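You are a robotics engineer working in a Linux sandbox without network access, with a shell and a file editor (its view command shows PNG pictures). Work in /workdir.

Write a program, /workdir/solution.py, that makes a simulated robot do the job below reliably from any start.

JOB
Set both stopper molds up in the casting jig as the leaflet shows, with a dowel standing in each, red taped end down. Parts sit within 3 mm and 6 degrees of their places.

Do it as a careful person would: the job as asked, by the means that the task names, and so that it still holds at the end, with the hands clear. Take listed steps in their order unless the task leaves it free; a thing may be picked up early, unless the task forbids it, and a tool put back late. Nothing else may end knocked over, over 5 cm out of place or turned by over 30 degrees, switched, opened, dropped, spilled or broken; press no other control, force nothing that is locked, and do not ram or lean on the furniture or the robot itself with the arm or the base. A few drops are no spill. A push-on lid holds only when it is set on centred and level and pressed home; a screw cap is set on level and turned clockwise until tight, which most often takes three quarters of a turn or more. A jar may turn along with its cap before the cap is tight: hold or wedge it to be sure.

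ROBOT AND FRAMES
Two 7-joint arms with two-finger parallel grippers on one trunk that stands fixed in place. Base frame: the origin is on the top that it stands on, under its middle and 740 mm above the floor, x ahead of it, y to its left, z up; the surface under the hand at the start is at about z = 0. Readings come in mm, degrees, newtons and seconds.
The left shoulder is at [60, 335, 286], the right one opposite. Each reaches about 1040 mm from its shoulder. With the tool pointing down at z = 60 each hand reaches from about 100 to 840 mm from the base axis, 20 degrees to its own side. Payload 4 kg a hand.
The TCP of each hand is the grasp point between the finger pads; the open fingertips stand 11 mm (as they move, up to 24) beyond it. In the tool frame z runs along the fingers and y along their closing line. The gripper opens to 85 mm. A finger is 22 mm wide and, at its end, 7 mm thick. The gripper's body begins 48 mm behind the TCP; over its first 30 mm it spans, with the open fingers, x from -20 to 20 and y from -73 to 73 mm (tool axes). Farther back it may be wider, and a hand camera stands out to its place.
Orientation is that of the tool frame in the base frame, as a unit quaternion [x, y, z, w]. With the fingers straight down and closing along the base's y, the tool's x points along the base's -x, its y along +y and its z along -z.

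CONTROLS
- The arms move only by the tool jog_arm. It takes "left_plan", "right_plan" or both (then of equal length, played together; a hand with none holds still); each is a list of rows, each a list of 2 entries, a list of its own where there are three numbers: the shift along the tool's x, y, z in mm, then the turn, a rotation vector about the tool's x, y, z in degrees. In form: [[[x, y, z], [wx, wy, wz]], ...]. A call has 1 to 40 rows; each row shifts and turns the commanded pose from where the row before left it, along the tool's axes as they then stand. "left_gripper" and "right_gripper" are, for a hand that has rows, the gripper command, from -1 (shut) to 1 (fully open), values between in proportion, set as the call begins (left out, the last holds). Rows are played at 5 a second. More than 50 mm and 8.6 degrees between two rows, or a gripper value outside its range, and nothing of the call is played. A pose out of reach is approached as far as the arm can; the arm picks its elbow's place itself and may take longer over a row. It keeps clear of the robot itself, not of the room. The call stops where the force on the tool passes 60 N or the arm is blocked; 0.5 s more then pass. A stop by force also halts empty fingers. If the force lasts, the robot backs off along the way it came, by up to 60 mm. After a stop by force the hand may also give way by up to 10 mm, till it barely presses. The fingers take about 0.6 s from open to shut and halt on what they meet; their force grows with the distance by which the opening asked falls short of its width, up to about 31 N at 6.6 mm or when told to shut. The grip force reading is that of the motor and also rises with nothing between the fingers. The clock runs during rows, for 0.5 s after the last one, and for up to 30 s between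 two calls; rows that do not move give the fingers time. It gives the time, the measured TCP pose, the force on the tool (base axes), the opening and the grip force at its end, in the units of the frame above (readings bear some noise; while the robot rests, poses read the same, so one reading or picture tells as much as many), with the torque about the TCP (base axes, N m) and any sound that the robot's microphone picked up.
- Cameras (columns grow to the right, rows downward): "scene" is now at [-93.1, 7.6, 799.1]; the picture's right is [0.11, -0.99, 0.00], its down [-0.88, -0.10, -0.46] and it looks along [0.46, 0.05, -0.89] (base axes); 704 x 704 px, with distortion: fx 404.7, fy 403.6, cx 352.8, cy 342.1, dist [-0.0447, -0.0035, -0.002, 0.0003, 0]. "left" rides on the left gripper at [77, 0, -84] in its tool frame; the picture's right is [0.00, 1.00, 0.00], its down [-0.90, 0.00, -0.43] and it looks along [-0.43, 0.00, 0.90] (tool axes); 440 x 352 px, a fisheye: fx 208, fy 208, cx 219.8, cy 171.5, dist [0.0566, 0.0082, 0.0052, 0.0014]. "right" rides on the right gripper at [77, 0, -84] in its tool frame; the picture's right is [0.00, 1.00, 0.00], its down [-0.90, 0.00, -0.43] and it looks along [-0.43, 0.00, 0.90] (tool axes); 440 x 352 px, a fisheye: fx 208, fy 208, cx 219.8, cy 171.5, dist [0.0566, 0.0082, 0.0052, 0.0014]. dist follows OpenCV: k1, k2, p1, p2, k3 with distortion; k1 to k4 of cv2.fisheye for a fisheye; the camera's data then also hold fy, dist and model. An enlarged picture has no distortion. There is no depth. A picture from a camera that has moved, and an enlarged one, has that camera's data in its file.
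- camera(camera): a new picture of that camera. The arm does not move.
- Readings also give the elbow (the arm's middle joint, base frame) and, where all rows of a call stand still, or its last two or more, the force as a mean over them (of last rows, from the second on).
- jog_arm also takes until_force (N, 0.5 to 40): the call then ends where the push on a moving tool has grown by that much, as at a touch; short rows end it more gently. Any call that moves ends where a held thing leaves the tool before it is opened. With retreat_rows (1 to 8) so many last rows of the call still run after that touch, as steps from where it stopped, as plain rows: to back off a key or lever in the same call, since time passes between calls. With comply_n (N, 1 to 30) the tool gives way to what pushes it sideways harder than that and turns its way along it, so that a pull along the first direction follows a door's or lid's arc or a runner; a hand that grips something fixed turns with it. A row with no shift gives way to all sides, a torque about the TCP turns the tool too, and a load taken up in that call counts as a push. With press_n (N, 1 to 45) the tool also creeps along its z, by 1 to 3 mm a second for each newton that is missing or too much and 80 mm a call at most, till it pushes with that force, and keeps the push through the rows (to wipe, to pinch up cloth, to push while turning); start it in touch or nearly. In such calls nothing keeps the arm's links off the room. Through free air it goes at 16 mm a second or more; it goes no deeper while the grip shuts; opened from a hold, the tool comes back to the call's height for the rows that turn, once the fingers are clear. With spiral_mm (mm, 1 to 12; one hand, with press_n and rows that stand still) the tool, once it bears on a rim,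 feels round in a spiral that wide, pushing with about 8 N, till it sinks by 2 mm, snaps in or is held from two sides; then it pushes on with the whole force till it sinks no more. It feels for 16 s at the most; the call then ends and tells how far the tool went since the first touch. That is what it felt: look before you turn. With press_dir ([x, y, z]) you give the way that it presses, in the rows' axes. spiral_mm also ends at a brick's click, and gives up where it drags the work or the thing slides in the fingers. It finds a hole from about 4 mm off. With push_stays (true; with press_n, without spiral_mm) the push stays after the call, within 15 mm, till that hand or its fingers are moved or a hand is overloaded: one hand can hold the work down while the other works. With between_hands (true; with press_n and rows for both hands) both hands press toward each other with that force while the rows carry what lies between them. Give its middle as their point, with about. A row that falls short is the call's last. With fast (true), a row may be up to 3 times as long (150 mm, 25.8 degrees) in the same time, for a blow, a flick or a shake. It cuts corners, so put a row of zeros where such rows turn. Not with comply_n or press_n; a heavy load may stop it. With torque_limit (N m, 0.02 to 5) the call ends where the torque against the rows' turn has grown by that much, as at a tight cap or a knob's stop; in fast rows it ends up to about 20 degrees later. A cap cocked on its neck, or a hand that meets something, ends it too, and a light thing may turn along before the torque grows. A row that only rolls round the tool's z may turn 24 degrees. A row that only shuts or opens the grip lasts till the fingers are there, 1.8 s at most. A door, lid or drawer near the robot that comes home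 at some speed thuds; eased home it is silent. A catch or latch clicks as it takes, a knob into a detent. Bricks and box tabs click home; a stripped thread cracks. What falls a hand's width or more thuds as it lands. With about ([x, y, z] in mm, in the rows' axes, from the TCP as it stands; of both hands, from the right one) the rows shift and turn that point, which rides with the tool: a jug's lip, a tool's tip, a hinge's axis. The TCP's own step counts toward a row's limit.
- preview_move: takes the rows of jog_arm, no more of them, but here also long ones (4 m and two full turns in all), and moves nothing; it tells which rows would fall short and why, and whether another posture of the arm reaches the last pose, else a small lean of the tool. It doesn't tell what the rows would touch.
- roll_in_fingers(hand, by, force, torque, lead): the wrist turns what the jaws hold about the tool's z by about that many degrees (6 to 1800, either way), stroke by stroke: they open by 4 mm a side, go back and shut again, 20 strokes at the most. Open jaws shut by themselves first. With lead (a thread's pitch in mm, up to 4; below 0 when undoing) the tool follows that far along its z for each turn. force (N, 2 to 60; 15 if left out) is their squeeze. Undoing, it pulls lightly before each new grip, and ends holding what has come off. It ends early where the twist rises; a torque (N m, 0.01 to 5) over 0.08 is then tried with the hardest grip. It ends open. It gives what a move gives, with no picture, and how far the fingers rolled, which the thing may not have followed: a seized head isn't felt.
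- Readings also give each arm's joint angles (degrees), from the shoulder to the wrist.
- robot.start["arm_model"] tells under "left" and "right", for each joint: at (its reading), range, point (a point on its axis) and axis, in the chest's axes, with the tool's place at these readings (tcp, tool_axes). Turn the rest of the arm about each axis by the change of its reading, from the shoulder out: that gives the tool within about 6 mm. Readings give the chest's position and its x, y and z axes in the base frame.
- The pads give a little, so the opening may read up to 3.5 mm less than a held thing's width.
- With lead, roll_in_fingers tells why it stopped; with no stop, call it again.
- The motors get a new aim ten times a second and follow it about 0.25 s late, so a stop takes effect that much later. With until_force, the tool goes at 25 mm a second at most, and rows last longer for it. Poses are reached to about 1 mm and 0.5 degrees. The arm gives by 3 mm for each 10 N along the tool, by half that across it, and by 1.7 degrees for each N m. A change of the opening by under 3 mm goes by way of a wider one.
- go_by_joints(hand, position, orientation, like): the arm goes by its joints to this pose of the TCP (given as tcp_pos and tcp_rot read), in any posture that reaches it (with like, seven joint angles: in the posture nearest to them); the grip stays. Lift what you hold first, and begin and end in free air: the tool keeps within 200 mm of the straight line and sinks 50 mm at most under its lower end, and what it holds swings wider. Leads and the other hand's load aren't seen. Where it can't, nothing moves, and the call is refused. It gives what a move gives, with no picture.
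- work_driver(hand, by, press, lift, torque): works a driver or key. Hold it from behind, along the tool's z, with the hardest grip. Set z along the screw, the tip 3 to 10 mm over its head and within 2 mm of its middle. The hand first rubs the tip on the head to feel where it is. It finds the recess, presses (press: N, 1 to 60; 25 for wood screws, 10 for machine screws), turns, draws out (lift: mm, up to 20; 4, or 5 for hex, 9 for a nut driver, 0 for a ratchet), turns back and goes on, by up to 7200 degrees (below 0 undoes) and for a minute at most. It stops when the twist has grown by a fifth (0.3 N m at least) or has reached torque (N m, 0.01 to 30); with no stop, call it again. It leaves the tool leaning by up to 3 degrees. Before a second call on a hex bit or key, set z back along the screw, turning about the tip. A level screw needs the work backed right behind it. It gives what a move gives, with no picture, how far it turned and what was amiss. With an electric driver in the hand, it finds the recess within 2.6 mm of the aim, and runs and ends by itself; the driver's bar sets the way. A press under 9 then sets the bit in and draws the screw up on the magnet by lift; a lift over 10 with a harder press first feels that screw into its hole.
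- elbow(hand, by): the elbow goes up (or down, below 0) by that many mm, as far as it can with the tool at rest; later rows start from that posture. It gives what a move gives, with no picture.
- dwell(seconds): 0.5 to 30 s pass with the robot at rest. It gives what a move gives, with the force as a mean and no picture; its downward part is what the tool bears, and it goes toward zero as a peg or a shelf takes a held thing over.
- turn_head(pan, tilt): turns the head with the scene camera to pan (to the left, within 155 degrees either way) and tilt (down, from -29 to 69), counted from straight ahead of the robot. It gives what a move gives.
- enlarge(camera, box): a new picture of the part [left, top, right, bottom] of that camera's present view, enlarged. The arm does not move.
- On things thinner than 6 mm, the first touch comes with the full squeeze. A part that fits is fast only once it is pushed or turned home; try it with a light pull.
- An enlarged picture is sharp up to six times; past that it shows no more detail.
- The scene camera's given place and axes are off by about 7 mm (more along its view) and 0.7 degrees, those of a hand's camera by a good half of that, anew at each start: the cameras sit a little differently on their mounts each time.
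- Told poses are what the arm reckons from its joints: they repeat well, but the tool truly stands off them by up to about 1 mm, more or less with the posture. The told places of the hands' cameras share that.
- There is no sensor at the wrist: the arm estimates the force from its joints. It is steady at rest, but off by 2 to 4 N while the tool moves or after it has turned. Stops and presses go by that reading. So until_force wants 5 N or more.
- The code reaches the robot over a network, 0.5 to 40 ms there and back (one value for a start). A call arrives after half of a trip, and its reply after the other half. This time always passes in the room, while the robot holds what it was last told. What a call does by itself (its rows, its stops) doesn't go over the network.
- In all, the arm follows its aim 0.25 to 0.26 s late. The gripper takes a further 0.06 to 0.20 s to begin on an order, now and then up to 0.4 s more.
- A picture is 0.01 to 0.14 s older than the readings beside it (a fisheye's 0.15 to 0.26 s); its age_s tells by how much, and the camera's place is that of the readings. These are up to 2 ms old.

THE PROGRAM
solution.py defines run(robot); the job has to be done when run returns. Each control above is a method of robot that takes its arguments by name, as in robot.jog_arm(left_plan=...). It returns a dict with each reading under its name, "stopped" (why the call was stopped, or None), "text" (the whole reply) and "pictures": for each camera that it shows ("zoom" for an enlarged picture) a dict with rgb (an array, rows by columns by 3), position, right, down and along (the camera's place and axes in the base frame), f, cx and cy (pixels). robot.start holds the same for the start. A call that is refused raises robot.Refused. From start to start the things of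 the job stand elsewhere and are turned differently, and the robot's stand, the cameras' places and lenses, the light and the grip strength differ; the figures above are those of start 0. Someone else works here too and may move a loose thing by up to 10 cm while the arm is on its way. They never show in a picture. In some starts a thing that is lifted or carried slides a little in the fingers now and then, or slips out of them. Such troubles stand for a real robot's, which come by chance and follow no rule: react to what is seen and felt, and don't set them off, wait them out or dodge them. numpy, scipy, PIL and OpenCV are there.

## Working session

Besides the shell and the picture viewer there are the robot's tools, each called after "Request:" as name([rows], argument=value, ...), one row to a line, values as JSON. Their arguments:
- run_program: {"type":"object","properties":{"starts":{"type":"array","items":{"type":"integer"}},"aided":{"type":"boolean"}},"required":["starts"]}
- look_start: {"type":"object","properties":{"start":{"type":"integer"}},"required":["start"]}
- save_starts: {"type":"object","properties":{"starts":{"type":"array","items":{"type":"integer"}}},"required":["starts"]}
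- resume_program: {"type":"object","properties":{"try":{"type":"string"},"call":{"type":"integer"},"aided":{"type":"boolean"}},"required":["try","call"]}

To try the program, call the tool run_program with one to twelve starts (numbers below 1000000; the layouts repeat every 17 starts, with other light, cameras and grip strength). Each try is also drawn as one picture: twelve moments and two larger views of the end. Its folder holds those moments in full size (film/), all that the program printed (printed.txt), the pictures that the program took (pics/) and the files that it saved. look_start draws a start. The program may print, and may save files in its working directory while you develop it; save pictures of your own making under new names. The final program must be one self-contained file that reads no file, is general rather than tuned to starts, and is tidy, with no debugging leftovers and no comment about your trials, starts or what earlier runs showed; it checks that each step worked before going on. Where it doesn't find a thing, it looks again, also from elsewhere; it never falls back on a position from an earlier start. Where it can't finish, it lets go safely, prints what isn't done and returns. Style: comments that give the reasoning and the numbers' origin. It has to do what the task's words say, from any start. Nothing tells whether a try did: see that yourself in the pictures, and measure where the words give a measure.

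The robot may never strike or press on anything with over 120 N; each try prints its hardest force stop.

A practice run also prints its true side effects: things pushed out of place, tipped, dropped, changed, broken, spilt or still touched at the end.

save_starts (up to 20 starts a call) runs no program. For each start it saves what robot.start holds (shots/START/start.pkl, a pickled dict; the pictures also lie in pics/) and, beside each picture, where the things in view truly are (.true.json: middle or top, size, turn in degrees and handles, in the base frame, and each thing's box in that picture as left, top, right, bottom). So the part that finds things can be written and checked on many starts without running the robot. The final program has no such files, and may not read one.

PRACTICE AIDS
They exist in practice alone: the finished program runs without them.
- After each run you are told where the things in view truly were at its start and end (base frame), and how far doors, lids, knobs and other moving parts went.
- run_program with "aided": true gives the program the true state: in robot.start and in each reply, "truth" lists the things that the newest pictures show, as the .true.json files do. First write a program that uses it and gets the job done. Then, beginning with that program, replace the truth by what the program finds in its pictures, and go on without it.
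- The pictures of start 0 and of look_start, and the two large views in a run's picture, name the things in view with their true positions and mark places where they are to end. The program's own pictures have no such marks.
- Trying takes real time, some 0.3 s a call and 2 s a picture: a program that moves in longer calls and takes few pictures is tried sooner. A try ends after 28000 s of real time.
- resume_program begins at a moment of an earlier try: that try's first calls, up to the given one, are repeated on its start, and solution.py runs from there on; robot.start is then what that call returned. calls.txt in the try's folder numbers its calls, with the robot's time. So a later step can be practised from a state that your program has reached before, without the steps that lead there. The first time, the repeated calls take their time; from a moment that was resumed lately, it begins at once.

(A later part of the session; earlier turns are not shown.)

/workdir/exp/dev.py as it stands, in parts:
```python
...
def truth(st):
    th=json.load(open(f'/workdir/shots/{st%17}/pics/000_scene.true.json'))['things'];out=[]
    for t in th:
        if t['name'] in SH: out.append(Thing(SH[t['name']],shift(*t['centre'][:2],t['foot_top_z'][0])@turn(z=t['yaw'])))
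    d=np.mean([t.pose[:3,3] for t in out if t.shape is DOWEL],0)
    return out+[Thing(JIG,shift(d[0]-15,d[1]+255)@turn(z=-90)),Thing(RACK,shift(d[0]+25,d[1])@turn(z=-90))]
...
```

Request:
run_program(starts=[112,56,61,66], aided=true)

```text
start 112: the program ran to its end; ended at 1228 s after 882 calls; force stops 0; side effects: none; picture: runs/040_start112/film.png
truly, at the start (base frame, mm): mold half middle [212.0, 358.0, 23.0], turned 47.0 degrees; mold half middle [251.0, 269.0, 23.0], turned -120.0 degrees; mold half middle [399.0, 117.0, 23.0], turned 85.0 degrees; mold half middle [75.0, 82.0, 23.0], turned 3.0 degrees; mold collar middle [391.0, 267.0, 10.0], turned -178.0 degrees; upright middle [440.0, -64.0, 62.0], turned 159.0 degrees; taped dowel middle [350.0, -235.0, 89.0], turned -90.0 degrees; upright middle [147.0, 4.0, 62.0], turned 70.0 degrees; taped dowel middle [350.0, -315.0, 89.0], turned -90.0 degrees; bridge bar middle [238.0, -51.0, 10.0], turned -91.0 degrees; leaflet middle [608.0, 12.0, 133.0], turned -90.0 degrees; brass post middle [392.0, -440.0, 93.0], turned -90.0 degrees; long stem middle [392.0, -480.0, 55.0], turned -90.0 degrees; short stem middle [348.0, -460.0, 35.0], turned -90.0 degrees
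truly, at the end (base frame, mm): mold half middle [324.0, -68.0, 33.0], turned -90.0 degrees; mold half middle [346.0, 28.0, 33.0], turned 90.0 degrees; mold half middle [324.0, 28.0, 33.0], turned -90.0 degrees; mold half middle [346.0, -68.0, 33.0], turned 90.0 degrees; mold collar middle [335.0, -20.0, 34.0], turned 90.0 degrees; upright middle [335.0, 98.0, 72.0], turned -90.0 degrees; taped dowel middle [336.0, -69.0, 107.0], turned 86.0 degrees; upright middle [335.0, -138.0, 72.0], turned 90.0 degrees; taped dowel middle [335.0, 28.0, 107.0], turned -91.0 degrees; bridge bar middle [335.0, -20.0, 120.0], turned 90.0 degrees; raindrop middle [243.0, -674.0, 18.0], turned -90.0 degrees; walnut base middle [335.0, -760.0, 13.0], turned -90.0 degrees; lantern roof middle [415.0, 980.0, 138.0], turned -90.0 degrees; raindrop middle [243.0, -618.0, 18.0], turned -90.0 degrees; red scrap tray middle [330.0, 730.0, 13.0], turned -90.0 degrees; thumb nut middle [467.0, 928.0, 131.0], turned -90.0 degrees
left rear mold half: the part left the fingers
left rear mold half: the part left the fingers
left upright: the part left the fingers
left dowel: the part left the fingers
All ten parts are seen at their places.

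start 56: the program ran to its end; ended at 944 s after 607 calls; force stops 0; side effects: none; picture: runs/040_start56/film.png
truly, at the start (base frame, mm): mold half middle [69.0, 185.0, 23.0], turned -75.0 degrees; mold half middle [100.0, 64.0, 23.0], turned 40.0 degrees; mold half middle [315.0, 205.0, 23.0], turned -95.0 degrees; mold half middle [167.0, 314.0, 23.0], turned 127.0 degrees; mold collar middle [443.0, 409.0, 10.0], turned 142.0 degrees; upright middle [410.0, -296.0, 62.0], turned -96.0 degrees; taped dowel middle [250.0, -135.0, 89.0], turned -90.0 degrees; upright middle [447.0, -217.0, 62.0], turned 112.0 degrees; taped dowel middle [250.0, -215.0, 89.0], turned -90.0 degrees; bridge bar middle [370.0, 61.0, 10.0], turned -89.0 degrees; leaflet middle [516.0, 57.0, 133.0], turned -91.0 degrees; brass post middle [292.0, -340.0, 93.0], turned -90.0 degrees
truly, at the end (base frame, mm): mold half middle [246.0, 128.0, 33.0], turned 90.0 degrees; mold half middle [224.0, 128.0, 33.0], turned -90.0 degrees; mold half middle [247.0, 32.0, 33.0], turned 90.0 degrees; mold half middle [270.0, 211.0, 35.0], turned -95.0 degrees; mold collar middle [443.0, 409.0, 10.0], turned 142.0 degrees; upright middle [410.0, -296.0, 62.0], turned -96.0 degrees; taped dowel middle [250.0, -135.0, 89.0], turned -90.0 degrees; upright middle [447.0, -217.0, 62.0], turned 112.0 degrees; taped dowel middle [250.0, -215.0, 89.0], turned -90.0 degrees; bridge bar middle [370.0, 61.0, 10.0], turned -89.0 degrees; red scrap tray middle [230.0, 830.0, 13.0], turned -90.0 degrees; walnut base middle [235.0, -660.0, 13.0], turned -90.0 degrees; amber pane middle [370.0, 845.0, 52.0], turned -90.0 degrees; raindrop middle [143.0, -574.0, 18.0], turned -90.0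 degrees; amber pane middle [315.0, 1028.0, 56.0], turned 0.0 degrees
left rear mold half: the part left the fingers
left rear mold half: the part left the fingers
right rear mold half: the part is not where the hand expected it
Stopping: no mold half is to be seen.
Not done: right front mold half, collar, left upright, right upright, bridge bar, left dowel, right dowel.

start 61: the program ran to its end; ended at 2402 s after 1457 calls; force stops 0; side effects: none; picture: runs/040_start61/film.png
truly, at the start (base frame, mm): mold half middle [212.0, 358.0, 23.0], turned 47.0 degrees; mold half middle [251.0, 269.0, 23.0], turned -120.0 degrees; mold half middle [399.0, 117.0, 23.0], turned 85.0 degrees; mold half middle [75.0, 82.0, 23.0], turned 3.0 degrees; mold collar middle [390.0, 267.0, 10.0], turned -178.0 degrees; upright middle [441.0, -64.0, 62.0], turned 159.0 degrees; taped dowel middle [350.0, -235.0, 89.0], turned -90.0 degrees; upright middle [147.0, 4.0, 62.0], turned 70.0 degrees; taped dowel middle [350.0, -315.0, 89.0], turned -90.0 degrees; bridge bar middle [238.0, -50.0, 10.0], turned -91.0 degrees; leaflet middle [608.0, 13.0, 133.0], turned -90.0 degrees; brass post middle [392.0, -440.0, 93.0], turned -90.0 degrees
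truly, at the end (base frame, mm): mold half middle [346.0, 29.0, 33.0], turned 90.0 degrees; mold half middle [324.0, -68.0, 33.0], turned -90.0 degrees; mold half middle [324.0, 28.0, 33.0], turned -90.0 degrees; mold half middle [346.0, -68.0, 33.0], turned 90.0 degrees; mold collar middle [336.0, -19.0, 34.0], turned 90.0 degrees; upright middle [335.0, 99.0, 72.0], turned -90.0 degrees; taped dowel middle [335.0, -68.0, 107.0], turned -5.0 degrees; upright middle [335.0, -138.0, 72.0], turned -90.0 degrees; taped dowel middle [336.0, 28.0, 107.0], turned -91.0 degrees; bridge bar middle [335.0, -20.0, 120.0], turned 90.0 degrees; raindrop middle [243.0, -674.0, 18.0], turned -90.0 degrees; walnut base middle [335.0, -760.0, 13.0], turned -90.0 degrees; raindrop middle [243.0, -618.0, 18.0], turned -90.0 degrees; red scrap tray middle [330.0, 730.0, 13.0], turned -90.0 degrees; amber pane middle [415.0, 928.0, 56.0], turned 0.0 degrees; brass post middle [392.0, -560.0, 93.0], turned -90.0 degrees
left rear mold half: the part left the fingers
left rear mold half: the part left the fingers
left front mold half: the part does not go in
left front mold half: the part does not go in
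left front mold half: the part does not go in
left front mold half: the part does not go in
left front mold half: the part does not go in
left upright: the part left the fingers
left dowel: the part left the fingers
All ten parts are seen at their places.

start 66: the program ran to its end; ended at 1300 s after 927 calls; force stops 0; side effects: none; picture: runs/040_start66/film.png
truly, at the start (base frame, mm): mold half middle [87.0, 37.0, 23.0], turned -32.0 degrees; mold half middle [111.0, 133.0, 23.0], turned -160.0 degrees; mold half middle [93.0, 230.0, 23.0], turned -48.0 degrees; mold half middle [104.0, -67.0, 23.0], turned 103.0 degrees; mold collar middle [549.0, 154.0, 10.0], turned -95.0 degrees; upright middle [244.0, -431.0, 62.0], turned 106.0 degrees; taped dowel middle [350.0, -335.0, 89.0], turned -90.0 degrees; upright middle [399.0, -282.0, 62.0], turned 142.0 degrees; taped dowel middle [350.0, -415.0, 89.0], turned -90.0 degrees; bridge bar middle [224.0, -168.0, 10.0], turned -87.0 degrees; brass post middle [392.0, -540.0, 93.0], turned -90.0 degrees; long stem middle [392.0, -580.0, 55.0], turned -90.0 degrees; short stem middle [348.0, -560.0, 35.0], turned -90.0 degrees; long stem middle [392.0, -620.0, 55.0], turned -90.0 degrees; brass post middle [392.0, -660.0, 93.0], turned -90.0 degrees; short stem middle [348.0, -600.0, 35.0], turned -90.0 degrees
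truly, at the end (base frame, mm): mold half middle [324.0, -72.0, 33.0], turned -90.0 degrees; mold half middle [346.0, -168.0, 33.0], turned 90.0 degrees; mold half middle [324.0, -168.0, 33.0], turned -90.0 degrees; mold half middle [346.0, -72.0, 33.0], turned 90.0 degrees; mold collar middle [335.0, -120.0, 34.0], turned 90.0 degrees; upright middle [335.0, -238.0, 72.0], turned -90.0 degrees; taped dowel middle [334.0, -72.0, 107.0], turned -90.0 degrees; upright middle [335.0, -2.0, 72.0], turned -90.0 degrees; taped dowel middle [335.0, -168.0, 107.0], turned 3.0 degrees; bridge bar middle [335.0, -120.0, 120.0], turned 90.0 degrees; lantern roof middle [415.0, 880.0, 138.0], turned -90.0 degrees; raindrop middle [243.0, -774.0, 18.0], turned -90.0 degrees; raindrop middle [243.0, -718.0, 18.0], turned -90.0 degrees; lantern frame middle [415.0, 880.0, 107.0], turned -90.0 degrees; brass post middle [392.0, -660.0, 93.0], turned -90.0 degrees; thumb nut middle [467.0, 828.0, 131.0], turned -90.0 degrees
left rear mold half: the part left the fingers
left rear mold half: the part left the fingers
collar: the part left the fingers
collar: the part left the fingers
collar: the part is not where the hand expected it
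left upright: the part left the fingers
left dowel: the part left the fingers
All ten parts are seen at their places.
```

```bash
cd /workdir
grep -c "leant" runs/040*/calls.log; python exp/elb2.py 40; grep -n "choose\|! \|SABO" runs/040_start56/log.txt | cut -c1-230
```

```text
runs/040_start112/calls.log:0
runs/040_start56/calls.log:0
runs/040_start61/calls.log:0
runs/040_start66/calls.log:0
0 0 8 235 sink [  3.  15.  38. 102.] z [440. 477. 615. 674.] top [445. 626.]
0 8 20 22 sink [ 4. 13. 18. 18.] z [578. 583. 616. 670.] top [584. 622.]
1 0 8 221 sink [ 4. 20. 49. 51.] z [416. 438. 516. 631.] top [428. 544.]
1 8 20 19 sink [ 3. 19. 31. 33.] z [506. 510. 534. 612.] top [525. 556.]
1 20 35 7 sink [2. 8. 9. 9.] z [564. 564. 569. 604.] top [572. 575.]
1 35 50 24 sink [ 2.  5.  9. 10.] z [497. 505. 542. 574.] top [502. 547.]
1 50 65 2 sink [10. 11. 11. 11.] z [472. 472. 473. 477.] top [483. 484.]
1 65 100 6 sink [3. 8. 8. 8.] z [401. 402. 406. 534.] top [409. 413.]
[[-175. -126. -175.    2. -175. -117. -175.]
 [ 175.  126.  175.  145.  175.  117.  175.]] [  0.           0.         309.50030912]
46:74s #55 choose -> Plan(right <mold half [167.5 313.6 23.4] yaw 127.3 up [0 0 1]> tcp [180.7 296.3 44.8] lean 15/15 cam -53/-90 w 22 gc 4.0 open 42 cost 8.7) (0.8)
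54:112s #73 SABOTAGE mold half T([249.6 88.7 193.2] cam -90 lean 15) 0
55:113s #74 ! travel Trouble('the part left the fingers')
56:113s #74 ! attempt Trouble('the part left the fingers')
82:182s #102 choose -> Plan(right <mold half [99.7 63.8 23.5] yaw 39.6 up [-0 0 1]> tcp [114.4 75.9 45.3] lean 0/0 cam 40/90 w 22 gc 4.0 open 42 cost 5.3) (0.5)
90:209s #120 SABOTAGE mold half T([168.1 115.8 162.9] cam 65 lean 0) 0
91:210s #121 ! travel Trouble('the part left the fingers')
92:210s #121 ! attempt Trouble('the part left the fingers')
114:250s #140 choose -> Plan(right <mold half [68.6 185.5 23.6] yaw -74.8 up [-0 0 1]> tcp [73.5 167.1 45.4] lean 0/0 cam -75/90 w 22 gc 4.0 open 42 cost 6.2) (0.9)
135:323s #179 choose -> Plan(left <mold half [315.3 204.7 23.4] yaw -94.7 up [-0 -0 1]> tcp [312.3 204.9 42.2] lean 0/0 cam 175/-0 w 50 gc 0.0 open 70 cost 1.5) (0.5)
149:373s #206 ! attempt Trouble('the part is not where the hand expected it')
151:373s #206 choose -> Plan(left <mold half [315.2 204.8 23.4] yaw -94.8 up [0 0 1]> tcp [312.2 205.0 42.2] lean 0/0 cam -5/180 w 50 gc 0.0 open 70 cost 1.1) (0.6)
168:434s #241 choose -> Plan(right <mold half [162.7 153.2 25.1] yaw -130.3 up [-1 0 -0]> tcp [163.1 164.3 54.8] lean 0/0 cam 88/180 w 22 gc 4.0 open 42 cost 8.7) (1.6)
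200:525s #286 choose -> Plan(left <mold half [301.3 296.6 25.1] yaw -139.4 up [-1 0 0]> tcp [294.3 296.6 54.9] lean 0/0 cam 0/45 w 22 gc 4.7 open 42 cost 6.0) (2.6)
232:593s #328 choose -> Plan(right <mold half [378.1 304.9 25.1] yaw 167.8 up [-1 -0 0]> tcp [365.0 291.7 51.7] lean 45/45 cam -135/90 w 22 gc 4.0 open 42 cost 18.8) (4.4)
264:706s #429 choose -> Plan(right <mold half [248.1 300.5 23.5] yaw 89.9 up [0 0 1]> tcp [251.2 300.4 42.3] lean 0/0 cam -0/180 w 50 gc 0.0 open 70 cost 3.4) (0.1)
288:782s #474 choose -> None (0.0)
335:938s #605 choose -> None (0.0)
```

```bash
cd /workdir && cat src/70_eyes.py
```

```text
# ---------------------------------------------------------------------------
# Looking: what the cameras add to what is known.
# ---------------------------------------------------------------------------

def laid_flat(thing):
    """The thing exactly as it would rest on the table, or None if it is over 3 mm or degrees off that."""
    shape, T = thing.shape, thing.pose
    if shape is DOWEL:
        T = T @ turn(z=heading(T[2, :2]))
    for rest in (rest @ s for rest in shape.rests for s in shape.symmetries):
        level = shift(*thing.middle[:2]) @ turn(z=heading((T @ inverse(rest))[:3, 0])) @ rest
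        if abs((carry(level, shape.middle) - thing.middle)[2]) < 3 and apart(level, T)[1] < 3:
            return Thing(shape, level)
    return None


def check(views, thing, others, reach=10):
    """Fits a loose thing anew.  The table, if it lies on it, tells more of its height than a picture."""
    flat = laid_flat(thing)
    seen = refine(views, flat or thing, others, LYING_FLAT if flat else ANYHOW, reach)
    if thing.shape is DOWEL and abs(thing.pose[2, 2]) < 0.95:
        # The fingers have half a millimetre to spare over the table, and have to close level.
        seen.thing.pose = seen.thing.pose @ turn(z=heading(seen.thing.pose[2, :2]))
        seen.thing = laid_flat(seen.thing) or seen.thing
    return seen


def lengthwise(thing, *shifts):
    """The thing shifted along its length: a long part keeps most of its outline so."""
    return [thing.moved(np.r_[mm * thing.length_axis, 0, 0, 0]) for mm in shifts]


def right_way_round(views, sighting, others):
    """Tries the turns of a part that are easily mistaken for each other; the edges within the outline
    tell them apart.  Turns that look the same score within a tenth of each other."""
    rivals = [check(views, t, others, 6) for t in look_alikes(sighting.thing)]
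    rivals = [sighting] + [rival for rival in rivals if rival.thing.points[:, 2].min() > -3]
    scores = np.array([rival.merit * rival.filled * explained(rival.scene) ** 3 for rival in rivals])
    possible = scores >= 0.75 * scores.max()
    chosen = sighting if possible[0] else rivals[np.argmax(scores)]
    chosen.mistakable = possible.sum() > 1
    return chosen


class Eyes:
    """Takes pictures, but moves nothing, and enters what they show on the table."""

    def __init__(self, robot, table):
        self.table = table
        self.head = Camera(robot, "scene", table.arms)

    def kit_box(self):
        """Where in the head's picture the kit is laid out.  It is kept, so that pictures can be compared."""
        return self.head.box(corners((50, 620), span(1080), [0]), 8)

    # ----- Things that rest on the table -----

    def candidates(self, view, shape, most):
        """For the patches most like that shape within the arms' reach: a close picture, and the best fit in it."""
        spread, reach = ((20, 20, 0.1, 0.1, 0.1, 10), 40) if shape is LEAFLET else (LYING_FLAT, 10)
        for poses in guess(view, shape, self.table.things())[:most]:
            if norm(poses[0].middle[:2]) < FULL_REACH:
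                close = [view if shape is LEAFLET else view.camera.frame(poses[0].points, margin=20)]
                yield close, best_of(refine(close, t, self.table.things(), spread, reach) for t in poses)

    def find_fixtures(self, view, shape, wanted):
        """Takes note of up to so many things of that shape, which stay where they are, and gives them."""
        table, found = self.table, []
        for close, seen in self.candidates(view, shape, wanted + 2):
            # On so large a thing the camera's own error shows, so the judging allows for it.
            judged = refine(close, seen.thing, table.things(), (5, 5, 10, 0.7, 0.7, 1), 12)
            log('  candidate', seen, judged)
            if judged.good and table.has_room_for(seen.thing):
                table.fixed.append(seen.thing)
                found.append(seen.thing)
            if len(found) == wanted:
                break
        return found

    def find_leaflets(self, view):
        """Takes note anew of the job's own leaflet, and of those of the workplaces to either side."""
        table = self.table
        table.fixed = [thing for thing in table.fixed if thing.shape not in (LEAFLET, STAND)]
        for found in self.find_fixtures(view, LEAFLET, 3):
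            table.fixed.append(Thing(STAND, found.pose))

    def see_jig(self, camera):
        """A sighting of the jig by which to calibrate the camera, or None."""
        jig = self.table.jig
        view, others = camera.frame(jig.points, margin=45), [t for t in self.table.fixed if t.shape is TRUNK]
        for poses in guess(view, JIG, others)[:1]:
            seen = refine([view], poses[0], others, (5, 5, 6, 0.4, 0.4, 3), 14)
            seen = refine([view], seen.thing, others, (2, 2, 4, 0.3, 0.3, 1), 5)
            log('jig', seen)
            # That much evidence takes most of the jig's outline, not just one corner of it.
            if seen.likely and seen.evidence > 100:
                return view.told, carry(inverse(view.pose) @ aligned(seen.thing, jig), JIG.points)
        return None

    def find_parts(self, view):
        """Looks on the table for all the parts that are missing."""
        table = self.table
        for shape in (shape for shape in PARTS if table.missing(shape) > 0):
            for close, seen in self.candidates(view, shape, table.missing(shape) + 2):
                if seen.likely and seen.evidence > 30:
                    seen = right_way_round(close, check(close, seen.thing, table.things(), 4), table.things())
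                    if seen.sure and table.has_room_for(seen.thing):
                        table.add(seen.thing)
                log('  candidate', seen)
                if not table.missing(shape):
                    break

    def confirm(self, view, part):
        """A sighting of the part about where it is thought to be, or None."""
        rivals = [t for t in lengthwise(part, -20, 20) if abs((t.middle - part.middle)[2]) < 10]
        seen = best_of(check([view], t, self.table.things(part)) for t in [part] + rivals)
        log('  confirm', part, seen)
        return seen if seen.likely and near(seen.thing, part, *UNMOVED) else None

    def review(self, view, parts):
        """Checks on those of the loose parts that the picture should show; in doubt, in a closer one."""
        gone = [part for part in parts if shows_most(view, part, self.table.things(part))
                and not (self.confirm(view, part) or self.confirm(view.camera.frame(part.points, 30), part))]
        for part in gone:
            log('  doubtful', part)
            self.table.lose(part)

    def seems_gone(self, views, part):
        """A part in the jig has its outline hidden by its neighbours, or mirrors their colour; never both."""
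        seen = refine(views, part, self.table.things(part), (1, 1, 1, 1.5, 1.5, 1), 5)
        log('  placed', seen, mismatch(seen.thing, part))
        return seen.quality + seen.filled < 1.1 or seen.evidence < 10

    def recover(self, view):
        """Looks for missing parts where they were last, and for dowels in their rack."""
        table = self.table
        racked = [Thing(DOWEL, table.rack.pose @ hole) for hole in RACK_HOLES if table.rack]
        for part in table.lost + racked:
            others = table.things()
            if table.missing(part.shape) > 0 and table.has_room_for(part) and shows_most(view, part, others, 0.3):
                close = view.camera.frame(part.points, 25)
                seen = self.confirm(close, part)
                seen = seen and right_way_round([close], seen, others)
                if seen and seen.good and not seen.mistakable:
                    table.add(seen.thing)

    def look_at(self, arm, part):
        """A close look from the hand at a part that lies about."""
        views, others = [arm.camera.frame(part.points, margin=12)], self.table.things(part)
        return right_way_round(views, check(views, part, others), others)

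    def traces(self, view, shape, earlier=None):
        """The spots where a shape's colour shows unexplained; with an earlier view, those that changed since."""
        evidence = colour_evidence(view, shape.colour, self.table.things())
        mask = evidence > 0.5
        if earlier:
            # Grain, once blurred, stays below a third of this.
            changed = norm(cv2.GaussianBlur(view.rgb - earlier.rgb, (0, 0), 1), axis=2) > 15
            mask = (evidence > 0.6 * DOUBTFUL) & changed
        mask = ndimage.binary_opening(mask, np.ones((2, 2)))
        return [view.at_height(uv, 20) for _, uv, _ in patches(view, shape, mask)]

    def find_anyhow(self, views, shape, spot):
        """Looks near the spot for a part that may lie or lean any way, in views from several sides."""
        table, others = self.table, self.table.things()
        guesses = [t for t in table.lost + [table.place(step) for step in STEPS] if t.shape is shape]
        for view in views[1:]:
            guesses += [t for poses in guess(view, shape, others)[:2] for t in poses]
        sightings = [check(views, t, others) for t in guesses if norm(t.middle - spot) < 200 and table.has_room_for(t)]
        for thing in guess_anyhow(views, shape, spot, others):
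            thing = refine(views, thing, others, (3, 3, 3, 9, 9, 9), 8).thing
            sightings.append(check(views, thing, others, 5))
        if sightings:
            # The outline of a long part tells little of how it is rolled about its length.
            lead = best_of(sightings).thing
            for roll in range(15, 180, 15) if shape in (BAR, UPRIGHT, COLLAR) else ():
                rolled = lead.moved(np.r_[0, 0, 0, roll * lead.length_axis])
                sightings.append(check(views, refine(views, rolled, others, (4, 4, 4, 5, 5, 5), 8).thing, others, 5))
            best = best_of(right_way_round(views, seen, others) for seen in best_three(sightings))
            best = check(views, best.thing, others, 4)
            log('  anyhow', best)
            if best.good and table.has_room_for(best.thing):
                table.add(best.thing)

    # ----- Parts at the jig -----

    def jig_views(self, arm, part, place):
        """The hand's and the head's pictures of a part and its place, their anchors and all else."""
        table = self.table
        anchors = [table.jig] + [t for t in table.placed.values() if t.shape is BAR and part.shape is DOWEL]
        views = [camera.frame(np.r_[part.points, place.points], margin=16) for camera in (arm.camera, self.head)]
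        return views, anchors, table.things(part, *anchors)

    def in_hand(self, arm, part, place):
        """Where a held part is.  It may have slid or tipped between the pads, so the fit sets out
        from poses all over that range, which lie closer together than it reaches."""
        views, anchors, others = self.jig_views(arm, part, place)
        # It tips about the middle of what the pads hold, some 10 mm beyond the TCP.
        pads = arm.tcp @ shift(z=10)

        def fit(thing):
            return refine(views, thing, others, (2, 2, 2, 1.5, 1.5, 1.5), 4, anchors)

        def best_from(tips, downs, along):
            slides = [shift(z=-down) @ pads @ shift(x) @ turn(y=tip) @ inverse(pads)
                      for down in downs for x in (0, -8, 8) for tip in tips]
            rough = [refine(views[:1], Thing(part.shape, S @ part.pose), others + anchors, (3, 3, 3, 2, 2, 2), 7)
                     for S in slides]
            best = best_of(fit(s.thing) for s in best_three(rough))
            # The hand's own view may not show the part's ends.
            shifts = [s * mm for mm in np.arange(8, along + 1, 8) for s in SIDES]
            return best_of([best] + [fit(t) for t in lengthwise(best.thing, *shifts)])

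        def rather(slid):
            # A poor view allows many poses, and most often the part has not slid.
            return slid if slid.merit > 1.15 * seen.merit else seen

        seen = fit(part)
        seen = rather(best_from((0, -7, 7), (0, -8, 8, 16), 16))
        if not (seen.sure and near(seen.thing, part, 4, 4)):
            seen = rather(best_from(range(-63, 64, 9), (0, 11, 22, 33, 44), 0.4 * part.shape.size.max()))
        return seen

    def in_place(self, arm, place):
        """Looks whether a part sits at that place, and takes note of it if so."""
        views, anchors, others = self.jig_views(arm, place, place)
        # Standing on the rim instead, it would show many of the same edges.
        seen = best_of(refine(views, place.moved([0, 0, z, 0, 0, 0]), others, (2, 2, 2, 2, 2, 2), 5, anchors)
                       for z in (0, 7, 14))
        log('in place?', seen, mismatch(seen.thing, place))
        if seen.likely and near(seen.thing, place, *AT_ITS_PLACE):
            self.table.add(seen.thing)
```

```bash
cd /workdir && sed -n '135,168p;284,336p' runs/040_start56/log.txt | grep -v "confirm <\(dowel\|collar\|upright\|bridge\)" | cut -c1-200; python - <<'E'
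import ast
for l in open('/workdir/runs/040_start56/truth.log'):
    n,t,r=l.split(' ',2)
    if 180<=int(n)<=242: print(n,t,[(c,y,ti) for nm,c,y,ti in ast.literal_eval(r) if 'half' in nm])
E
```

```text
323s #179 choose -> Plan(left <mold half [315.3 204.7 23.4] yaw -94.7 up [-0 -0 1]> tcp [312.3 204.9 42.2] lean 0/0 cam 175/-0 w 50 gc 0.0 open 70 cost 1.5) (0.5)
323s #179 > travel T([150.0 -790.0 380.0] cam 30 lean 0)
335s #182 > travel T([312.3 204.8 182.2] cam 175 lean 0)
342s #186   confirm <mold half [315.3 204.7 23.4] yaw -94.7 up [-0 -0 1]> <mold half [315.3 204.7 23.1] yaw -95.0 up [-0 -0 1]> q0.78 f1.00 e22
342s #186   confirm <mold half [162.7 153.2 25.1] yaw -130.3 up [-1 0 -0]> <mold half [162.3 153.0 25.1] yaw -29.1 up [-1 -0 -0]> q0.90 f0.94 e48
342s #187   candidate <mold half [276.7 213.2 10.79] yaw -95.4 up [0 -1 -0]> q0.80 f0.99 e74?
346s #190 look_at -> <mold half [315.2 205.0 24.0] yaw -94.8 up [0 -0 1]> q0.73 f1.00 e172 (0.5)
351s #193 look_at -> <mold half [315.5 205.4 23.5] yaw -94.8 up [0 -0 1]> q0.63 f1.00 e142 (0.5)
354s #195 > inspect mold half [315.2 205.0 24.0]
354s #195 > travel T([150.0 790.0 380.0] cam -30 lean 0)
361s #198 > travel T([322.2 197.9 235.0] cam -45 lean 0)
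368s #202 > travel T([308.1 197.9 235.0] cam -135 lean 0)
373s #206   anyhow <mold half [315.2 204.8 23.4] yaw -94.8 up [0 0 1]> q0.81 f1.00 e260
373s #206 ! attempt Trouble('the part is not where the hand expected it')
373s #206 > attempt right rear mold half
373s #206 choose -> Plan(left <mold half [315.2 204.8 23.4] yaw -94.8 up [0 0 1]> tcp [312.2 205.0 42.2] lean 0/0 cam -5/180 w 50 gc 0.0 open 70 cost 1.1) (0.6)
373s #206 > travel T([312.2 205.1 182.2] cam -5 lean 0)
394s #210   confirm <mold half [162.7 153.2 25.1] yaw -130.3 up [-1 0 -0]> <mold half [162.3 153.5 24.9] yaw -92.9 up [-1 0 -0]> q0.90 f0.96 e15
394s #210   confirm <mold half [315.2 204.8 23.4] yaw -94.8 up [0 0 1]> <mold half [315.3 205.4 23.0] yaw -95.2 up [0 0 1]> q0.75 f0.95 e25
394s #211   candidate <mold half [258.8 215.5 10.9] yaw -95.6 up [0 1 0]> q0.67 f0.99 e31
397s #214 look_at -> <mold half [315.0 205.2 24.1] yaw -94.8 up [0 -0 1]> q0.98 f0.99 e266 (0.6)
402s #217 look_at -> <mold half [315.0 205.0 23.8] yaw -94.7 up [-0 -0 1]> q0.98 f0.99 e262 (0.6)
406s #219 > travel T([247.7 32.5 93.7] cam 180 lean 0)
413s #224 in_hand -> <mold half [245.1 32.2 76.5] yaw 89.7 up [-0 -0 1]> q0.98 f1.00 e225 (2.9)
413s #224 hold changed [0.06 0.18 0.13 -0.23 0.16 0.24]
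419s #228 in_hand -> <mold half [245.2 31.6 52.7] yaw 89.6 up [-0 -0 1]> q0.97 f1.00 e220 (2.8)
419s #228 hold changed [0.06 -0.03 -0.11 -0.15 -0.13 0.03]
426s #234 steered 5 [0.3 0.4 -20.3 0.01 0.13 0.25]
429s #235 lowered -4 True [-0.4 -0.08 -0.54 -0.11 0.13 0.25]
434s #241 in place? <mold half [246.2 32.0 33.7] yaw 89.8 up [0 0 1]> q0.85 f0.98 e249 [1 0.19]
434s #241 > attempt left front mold half
434s #241 choose -> Plan(right <mold half [162.7 153.2 25.1] yaw -130.3 up [-1 0 -0]> tcp [163.1 164.3 54.8] lean 0/0 cam 88/180 w 22 gc 4.0 open 42 cost 8.7) (1.6)
777s #468 spiral [-0.73 -0.5 0.07 -0.04 0.12 -0.06]
778s #469 lowered -4 True [-0.53 -0.51 0.07 -0.03 0.12 -0.17]
782s #474 in place? <mold half [223.9 128.5 33.7] yaw -90.0 up [-0 -0.01 1]> q0.97 f0.99 e156 [0.92 0.32]
782s #474 > attempt right front mold half
782s #474 choose -> None (0.0)
782s #474 > survey
782s #474 > travel T([150.0 -790.0 380.0] cam 30 lean 0)
791s #479   candidate <mold half [282.3 218.3 11.16] yaw -95.1 up [-0 1 -0]> q0.75 f0.98 e57
791s #480   candidate <mold half [282.3 218.3 11.15] yaw -95.1 up [-0 1 -0]> q0.77 f0.98 e59
791s #480 > inspect mold half [279.3 218.3 20.0]
791s #481 > travel T([286.4 211.3 235.0] cam -45 lean 0)
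801s #486 > travel T([269.3 218.3 235.0] cam 180 lean 0)
807s #490   anyhow <mold half [272.8 212.0 28.6] yaw -94.0 up [-0.08 0.6 -0.8]> q0.64 f0.99 e75
807s #490 > inspect mold half [279.6 218.5 20]
807s #490 > travel T([150.0 790.0 380.0] cam -30 lean 0)
825s #493   placed <mold half [246.1 128.3 33.4] yaw 90.1 up [0 0.01 1]> q0.93 f0.90 e86 [0.21 0.32]
825s #494   placed <mold half [245.8 31.9 33.9] yaw 90.0 up [-0 0 1]> q0.78 f0.84 e106 [0.52 0.21]
825s #495   placed <mold half [223.7 128.5 33.7] yaw -90.0 up [-0 -0.01 1]> q0.80 f0.49 e91 [0.23 0.17]
825s #495 > search [mold half]
825s #495 > travel T([97.1 147.1 235.0] cam 45 lean 0)
834s #500   candidate <mold half [279.3 208.4 10.96] yaw 172.0 up [0 1 0]> q0.74 f0.99 e27
834s #500 > inspect mold half [279.7 213.8 20.0]
834s #500 > travel T([97.1 -132.9 235.0] cam 45 lean 0)
838s #504 > travel T([180.0 -430.0 235.0] cam 0 lean 0)
843s #508 > travel T([150.0 -790.0 380.0] cam 30 lean 0)
850s #511 > travel T([180.0 430.0 235.0] cam -0 lean 0)
856s #515 > travel T([487.1 132.9 235.0] cam -45 lean 0)
860s #520   candidate <mold half [249.6 224.7 11.01] yaw 83.3 up [-0 1 -0]> q0.75 f0.95 e18
860s #520 > inspect mold half [259.9 220.1 20.0]
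860s #520 > travel T([150.0 790.0 380.0] cam -30 lean 0)
866s #522 > travel T([480.0 -260.0 207.8] cam -90 lean 30)
882s #548 > inspect mold half [278.0 260.8 20.0]
882s #548 > travel T([472.9 -422.9 235.0] cam 135 lean 0)
898s #577 > travel T([150.0 -790.0 380.0] cam 30 lean 0)
903s #579 > travel T([487.1 422.9 235.0] cam -45 lean 0)
908s #583 > travel T([282.9 132.9 235.0] cam -135 lean 0)
912s #588   candidate <mold half [274.0 227.6 10.43] yaw -5.6 up [0 1 0]> q0.86 f0.99 e68?
912s #588 > inspect mold half [273.7 219.8 20.0]
912s #588 > travel T([297.1 -147.1 235.0] cam -45 lean 0)
917s #592 > travel T([150.0 790.0 380.0] cam -30 lean 0)
925s #594 > travel T([297.1 -422.9 235.0] cam 45 lean 0)
930s #598 > travel T([150.0 -790.0 380.0] cam 30 lean 0)
934s #600 > travel T([297.1 422.9 235.0] cam -45 lean 0)
938s #605   candidate <mold half [264.5 199.6 10.96] yaw -95.5 up [-0 1 -0]> q0.84 f0.90 e33
938s #605 > inspect mold half [266.0 199.3 20]
938s #605 choose -> None (0.0)
938s #605 Traceback (most recent call last):
180 326.6 [([246.0, 128.0, 33.0], 90.0, 0), ([163.0, 153.0, 25.0], -25.0, 90), ([315.0, 205.0, 23.0], -95.0, 0), ([270.0, 211.0, 35.0], -95.0, 90)]
181 326.6 [([246.0, 128.0, 33.0], 90.0, 0), ([163.0, 153.0, 25.0], -25.0, 90), ([315.0, 205.0, 23.0], -95.0, 0), ([270.0, 211.0, 35.0], -95.0, 90)]
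182 335.0 [([246.0, 128.0, 33.0], 90.0, 0), ([163.0, 153.0, 25.0], -25.0, 90), ([315.0, 205.0, 23.0], -95.0, 0), ([270.0, 211.0, 35.0], -95.0, 90)]
183 335.0 [([246.0, 128.0, 33.0], 90.0, 0), ([163.0, 153.0, 25.0], -25.0, 90), ([315.0, 205.0, 23.0], -95.0, 0), ([270.0, 211.0, 35.0], -95.0, 90)]
184 341.5 [([246.0, 128.0, 33.0], 90.0, 0), ([163.0, 153.0, 25.0], -25.0, 90), ([315.0, 205.0, 23.0], -95.0, 0), ([270.0, 211.0, 35.0], -95.0, 90)]
185 342.5 [([246.0, 128.0, 33.0], 90.0, 0), ([163.0, 153.0, 25.0], -25.0, 90), ([315.0, 205.0, 23.0], -95.0, 0), ([270.0, 211.0, 35.0], -95.0, 90)]
186 342.5 [([246.0, 128.0, 33.0], 90.0, 0), ([163.0, 153.0, 25.0], -25.0, 90), ([315.0, 205.0, 23.0], -95.0, 0), ([270.0, 211.0, 35.0], -95.0, 90)]
187 342.5 [([246.0, 128.0, 33.0], 90.0, 0), ([163.0, 153.0, 25.0], -25.0, 90), ([315.0, 205.0, 23.0], -95.0, 0), ([270.0, 211.0, 35.0], -95.0, 90)]
188 345.0 [([246.0, 128.0, 33.0], 90.0, 0), ([163.0, 153.0, 25.0], -25.0, 90), ([315.0, 205.0, 23.0], -95.0, 0), ([270.0, 211.0, 35.0], -95.0, 90)]
189 346.0 [([246.0, 128.0, 33.0], 90.0, 0), ([163.0, 153.0, 25.0], -25.0, 90), ([315.0, 205.0, 23.0], -95.0, 0), ([270.0, 211.0, 35.0], -95.0, 90)]
190 346.0 [([246.0, 128.0, 33.0], 90.0, 0), ([163.0, 153.0, 25.0], -25.0, 90), ([315.0, 205.0, 23.0], -95.0, 0), ([270.0, 211.0, 35.0], -95.0, 90)]
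191 349.8 [([246.0, 128.0, 33.0], 90.0, 0), ([163.0, 153.0, 25.0], -25.0, 90), ([315.0, 205.0, 23.0], -95.0, 0), ([270.0, 211.0, 35.0], -95.0, 90)]
192 350.8 [([246.0, 128.0, 33.0], 90.0, 0), ([163.0, 153.0, 25.0], -25.0, 90), ([315.0, 205.0, 23.0], -95.0, 0), ([270.0, 211.0, 35.0], -95.0, 90)]
193 350.8 [([246.0, 128.0, 33.0], 90.0, 0), ([163.0, 153.0, 25.0], -25.0, 90), ([315.0, 205.0, 23.0], -95.0, 0), ([270.0, 211.0, 35.0], -95.0, 90)]
194 352.0 [([246.0, 128.0, 33.0], 90.0, 0), ([163.0, 153.0, 25.0], -25.0, 90), ([315.0, 205.0, 23.0], -95.0, 0), ([270.0, 211.0, 35.0], -95.0, 90)]
195 353.8 [([246.0, 128.0, 33.0], 90.0, 0), ([163.0, 153.0, 25.0], -25.0, 90), ([315.0, 205.0, 23.0], -95.0, 0), ([270.0, 211.0, 35.0], -95.0, 90)]
196 353.8 [([246.0, 128.0, 33.0], 90.0, 0), ([163.0, 153.0, 25.0], -25.0, 90), ([315.0, 205.0, 23.0], -95.0, 0), ([270.0, 211.0, 35.0], -95.0, 90)]
197 361.4 [([246.0, 128.0, 33.0], 90.0, 0), ([163.0, 153.0, 25.0], -25.0, 90), ([315.0, 205.0, 23.0], -95.0, 0), ([270.0, 211.0, 35.0], -95.0, 90)]
198 361.4 [([246.0, 128.0, 33.0], 90.0, 0), ([163.0, 153.0, 25.0], -25.0, 90), ([315.0, 205.0, 23.0], -95.0, 0), ([270.0, 211.0, 35.0], -95.0, 90)]
199 361.4 [([246.0, 128.0, 33.0], 90.0, 0), ([163.0, 153.0, 25.0], -25.0, 90), ([315.0, 205.0, 23.0], -95.0, 0), ([270.0, 211.0, 35.0], -95.0, 90)]
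200 366.5 [([246.0, 128.0, 33.0], 90.0, 0), ([163.0, 153.0, 25.0], -25.0, 90), ([315.0, 205.0, 23.0], -95.0, 0), ([270.0, 211.0, 35.0], -95.0, 90)]
201 367.5 [([246.0, 128.0, 33.0], 90.0, 0), ([163.0, 153.0, 25.0], -25.0, 90), ([315.0, 205.0, 23.0], -95.0, 0), ([270.0, 211.0, 35.0], -95.0, 90)]
202 367.5 [([246.0, 128.0, 33.0], 90.0, 0), ([163.0, 153.0, 25.0], -25.0, 90), ([315.0, 205.0, 23.0], -95.0, 0), ([270.0, 211.0, 35.0], -95.0, 90)]
203 367.5 [([246.0, 128.0, 33.0], 90.0, 0), ([163.0, 153.0, 25.0], -25.0, 90), ([315.0, 205.0, 23.0], -95.0, 0), ([270.0, 211.0, 35.0], -95.0, 90)]
204 371.6 [([246.0, 128.0, 33.0], 90.0, 0), ([163.0, 153.0, 25.0], -25.0, 90), ([315.0, 205.0, 23.0], -95.0, 0), ([270.0, 211.0, 35.0], -95.0, 90)]
205 372.6 [([246.0, 128.0, 33.0], 90.0, 0), ([163.0, 153.0, 25.0], -25.0, 90), ([315.0, 205.0, 23.0], -95.0, 0), ([270.0, 211.0, 35.0], -95.0, 90)]
206 372.6 [([246.0, 128.0, 33.0], 90.0, 0), ([163.0, 153.0, 25.0], -25.0, 90), ([315.0, 205.0, 23.0], -95.0, 0), ([270.0, 211.0, 35.0], -95.0, 90)]
207 372.6 [([246.0, 128.0, 33.0], 90.0, 0), ([163.0, 153.0, 25.0], -25.0, 90), ([315.0, 205.0, 23.0], -95.0, 0), ([270.0, 211.0, 35.0], -95.0, 90)]
208 392.5 [([246.0, 128.0, 33.0], 90.0, 0), ([163.0, 153.0, 25.0], -25.0, 90), ([315.0, 205.0, 23.0], -95.0, 0), ([270.0, 211.0, 35.0], -95.0, 90)]
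209 393.5 [([246.0, 128.0, 33.0], 90.0, 0), ([163.0, 153.0, 25.0], -25.0, 90), ([315.0, 205.0, 23.0], -95.0, 0), ([270.0, 211.0, 35.0], -95.0, 90)]
210 393.5 [([246.0, 128.0, 33.0], 90.0, 0), ([163.0, 153.0, 25.0], -25.0, 90), ([315.0, 205.0, 23.0], -95.0, 0), ([270.0, 211.0, 35.0], -95.0, 90)]
211 393.5 [([246.0, 128.0, 33.0], 90.0, 0), ([163.0, 153.0, 25.0], -25.0, 90), ([315.0, 205.0, 23.0], -95.0, 0), ([270.0, 211.0, 35.0], -95.0, 90)]
212 396.0 [([246.0, 128.0, 33.0], 90.0, 0), ([163.0, 153.0, 25.0], -25.0, 90), ([315.0, 205.0, 23.0], -95.0, 0), ([270.0, 211.0, 35.0], -95.0, 90)]
213 397.0 [([246.0, 128.0, 33.0], 90.0, 0), ([163.0, 153.0, 25.0], -25.0, 90), ([315.0, 205.0, 23.0], -95.0, 0), ([270.0, 211.0, 35.0], -95.0, 90)]
214 397.0 [([246.0, 128.0, 33.0], 90.0, 0), ([163.0, 153.0, 25.0], -25.0, 90), ([315.0, 205.0, 23.0], -95.0, 0), ([270.0, 211.0, 35.0], -95.0, 90)]
215 400.9 [([246.0, 128.0, 33.0], 90.0, 0), ([163.0, 153.0, 25.0], -25.0, 90), ([315.0, 205.0, 23.0], -95.0, 0), ([270.0, 211.0, 35.0], -95.0, 90)]
216 401.9 [([246.0, 128.0, 33.0], 90.0, 0), ([163.0, 153.0, 25.0], -25.0, 90), ([315.0, 205.0, 23.0], -95.0, 0), ([270.0, 211.0, 35.0], -95.0, 90)]
217 401.9 [([246.0, 128.0, 33.0], 90.0, 0), ([163.0, 153.0, 25.0], -25.0, 90), ([315.0, 205.0, 23.0], -95.0, 0), ([270.0, 211.0, 35.0], -95.0, 90)]
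218 404.2 [([246.0, 128.0, 33.0], 90.0, 0), ([163.0, 153.0, 25.0], -25.0, 90), ([315.0, 204.0, 23.0], -95.0, 0), ([270.0, 211.0, 35.0], -95.0, 90)]
219 405.9 [([246.0, 128.0, 33.0], 90.0, 0), ([163.0, 153.0, 25.0], -25.0, 90), ([315.0, 204.0, 63.0], -95.0, 0), ([270.0, 211.0, 35.0], -95.0, 90)]
220 405.9 [([246.0, 128.0, 33.0], 90.0, 0), ([163.0, 153.0, 25.0], -25.0, 90), ([315.0, 204.0, 63.0], -95.0, 0), ([270.0, 211.0, 35.0], -95.0, 90)]
221 412.4 [([246.0, 128.0, 33.0], 90.0, 0), ([163.0, 153.0, 25.0], -25.0, 90), ([245.0, 32.0, 76.0], 90.0, 0), ([270.0, 211.0, 35.0], -95.0, 90)]
222 413.4 [([246.0, 128.0, 33.0], 90.0, 0), ([163.0, 153.0, 25.0], -25.0, 90), ([245.0, 32.0, 76.0], 90.0, 0), ([270.0, 211.0, 35.0], -95.0, 90)]
223 413.4 [([246.0, 128.0, 33.0], 90.0, 0), ([163.0, 153.0, 25.0], -25.0, 90), ([245.0, 32.0, 76.0], 90.0, 0), ([270.0, 211.0, 35.0], -95.0, 90)]
224 413.4 [([246.0, 128.0, 33.0], 90.0, 0), ([163.0, 153.0, 25.0], -25.0, 90), ([245.0, 32.0, 76.0], 90.0, 0), ([270.0, 211.0, 35.0], -95.0, 90)]
225 417.9 [([246.0, 128.0, 33.0], 90.0, 0), ([163.0, 153.0, 25.0], -25.0, 90), ([245.0, 32.0, 52.0], 90.0, 0), ([270.0, 211.0, 35.0], -95.0, 90)]
226 418.9 [([246.0, 128.0, 33.0], 90.0, 0), ([163.0, 153.0, 25.0], -25.0, 90), ([245.0, 32.0, 52.0], 90.0, 0), ([270.0, 211.0, 35.0], -95.0, 90)]
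227 418.9 [([246.0, 128.0, 33.0], 90.0, 0), ([163.0, 153.0, 25.0], -25.0, 90), ([245.0, 32.0, 52.0], 90.0, 0), ([270.0, 211.0, 35.0], -95.0, 90)]
228 418.9 [([246.0, 128.0, 33.0], 90.0, 0), ([163.0, 153.0, 25.0], -25.0, 90), ([245.0, 32.0, 52.0], 90.0, 0), ([270.0, 211.0, 35.0], -95.0, 90)]
229 422.4 [([246.0, 128.0, 33.0], 90.0, 0), ([163.0, 153.0, 25.0], -25.0, 90), ([245.0, 32.0, 52.0], 90.0, 0), ([270.0, 211.0, 35.0], -95.0, 90)]
230 423.1 [([246.0, 128.0, 33.0], 90.0, 0), ([163.0, 153.0, 25.0], -25.0, 90), ([245.0, 32.0, 52.0], 90.0, 0), ([270.0, 211.0, 35.0], -95.0, 90)]
231 423.9 [([246.0, 128.0, 33.0], 90.0, 0), ([163.0, 153.0, 25.0], -25.0, 90), ([247.0, 33.0, 52.0], 90.0, 0), ([270.0, 211.0, 35.0], -95.0, 90)]
232 424.6 [([246.0, 128.0, 33.0], 90.0, 0), ([163.0, 153.0, 25.0], -25.0, 90), ([245.0, 32.0, 53.0], 90.0, 0), ([270.0, 211.0, 35.0], -95.0, 90)]
233 425.3 [([246.0, 128.0, 33.0], 90.0, 0), ([163.0, 153.0, 25.0], -25.0, 90), ([245.0, 32.0, 53.0], 90.0, 0), ([270.0, 211.0, 35.0], -95.0, 90)]
234 426.0 [([246.0, 128.0, 33.0], 90.0, 0), ([163.0, 153.0, 25.0], -25.0, 90), ([245.0, 33.0, 53.0], 90.0, 0), ([270.0, 211.0, 35.0], -95.0, 90)]
235 429.0 [([246.0, 128.0, 33.0], 90.0, 0), ([163.0, 153.0, 25.0], -25.0, 90), ([246.0, 32.0, 33.0], 90.0, 0), ([270.0, 211.0, 35.0], -95.0, 90)]
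236 429.9 [([246.0, 128.0, 33.0], 90.0, 0), ([163.0, 153.0, 25.0], -25.0, 90), ([247.0, 32.0, 33.0], 90.0, 0), ([270.0, 211.0, 35.0], -95.0, 90)]
237 431.0 [([246.0, 128.0, 33.0], 90.0, 0), ([163.0, 153.0, 25.0], -25.0, 90), ([247.0, 32.0, 33.0], 90.0, 0), ([270.0, 211.0, 35.0], -95.0, 90)]
238 433.1 [([246.0, 128.0, 33.0], 90.0, 0), ([163.0, 153.0, 25.0], -25.0, 90), ([247.0, 32.0, 33.0], 90.0, 0), ([270.0, 211.0, 35.0], -95.0, 90)]
239 434.1 [([246.0, 128.0, 33.0], 90.0, 0), ([163.0, 153.0, 25.0], -25.0, 90), ([247.0, 32.0, 33.0], 90.0, 0), ([270.0, 211.0, 35.0], -95.0, 90)]
240 434.1 [([246.0, 128.0, 33.0], 90.0, 0), ([163.0, 153.0, 25.0], -25.0, 90), ([247.0, 32.0, 33.0], 90.0, 0), ([270.0, 211.0, 35.0], -95.0, 90)]
241 434.1 [([246.0, 128.0, 33.0], 90.0, 0), ([163.0, 153.0, 25.0], -25.0, 90), ([247.0, 32.0, 33.0], 90.0, 0), ([270.0, 211.0, 35.0], -95.0, 90)]
242 434.1 [([246.0, 128.0, 33.0], 90.0, 0), ([163.0, 153.0, 25.0], -25.0, 90), ([247.0, 32.0, 33.0], 90.0, 0), ([270.0, 211.0, 35.0], -95.0, 90)]
```

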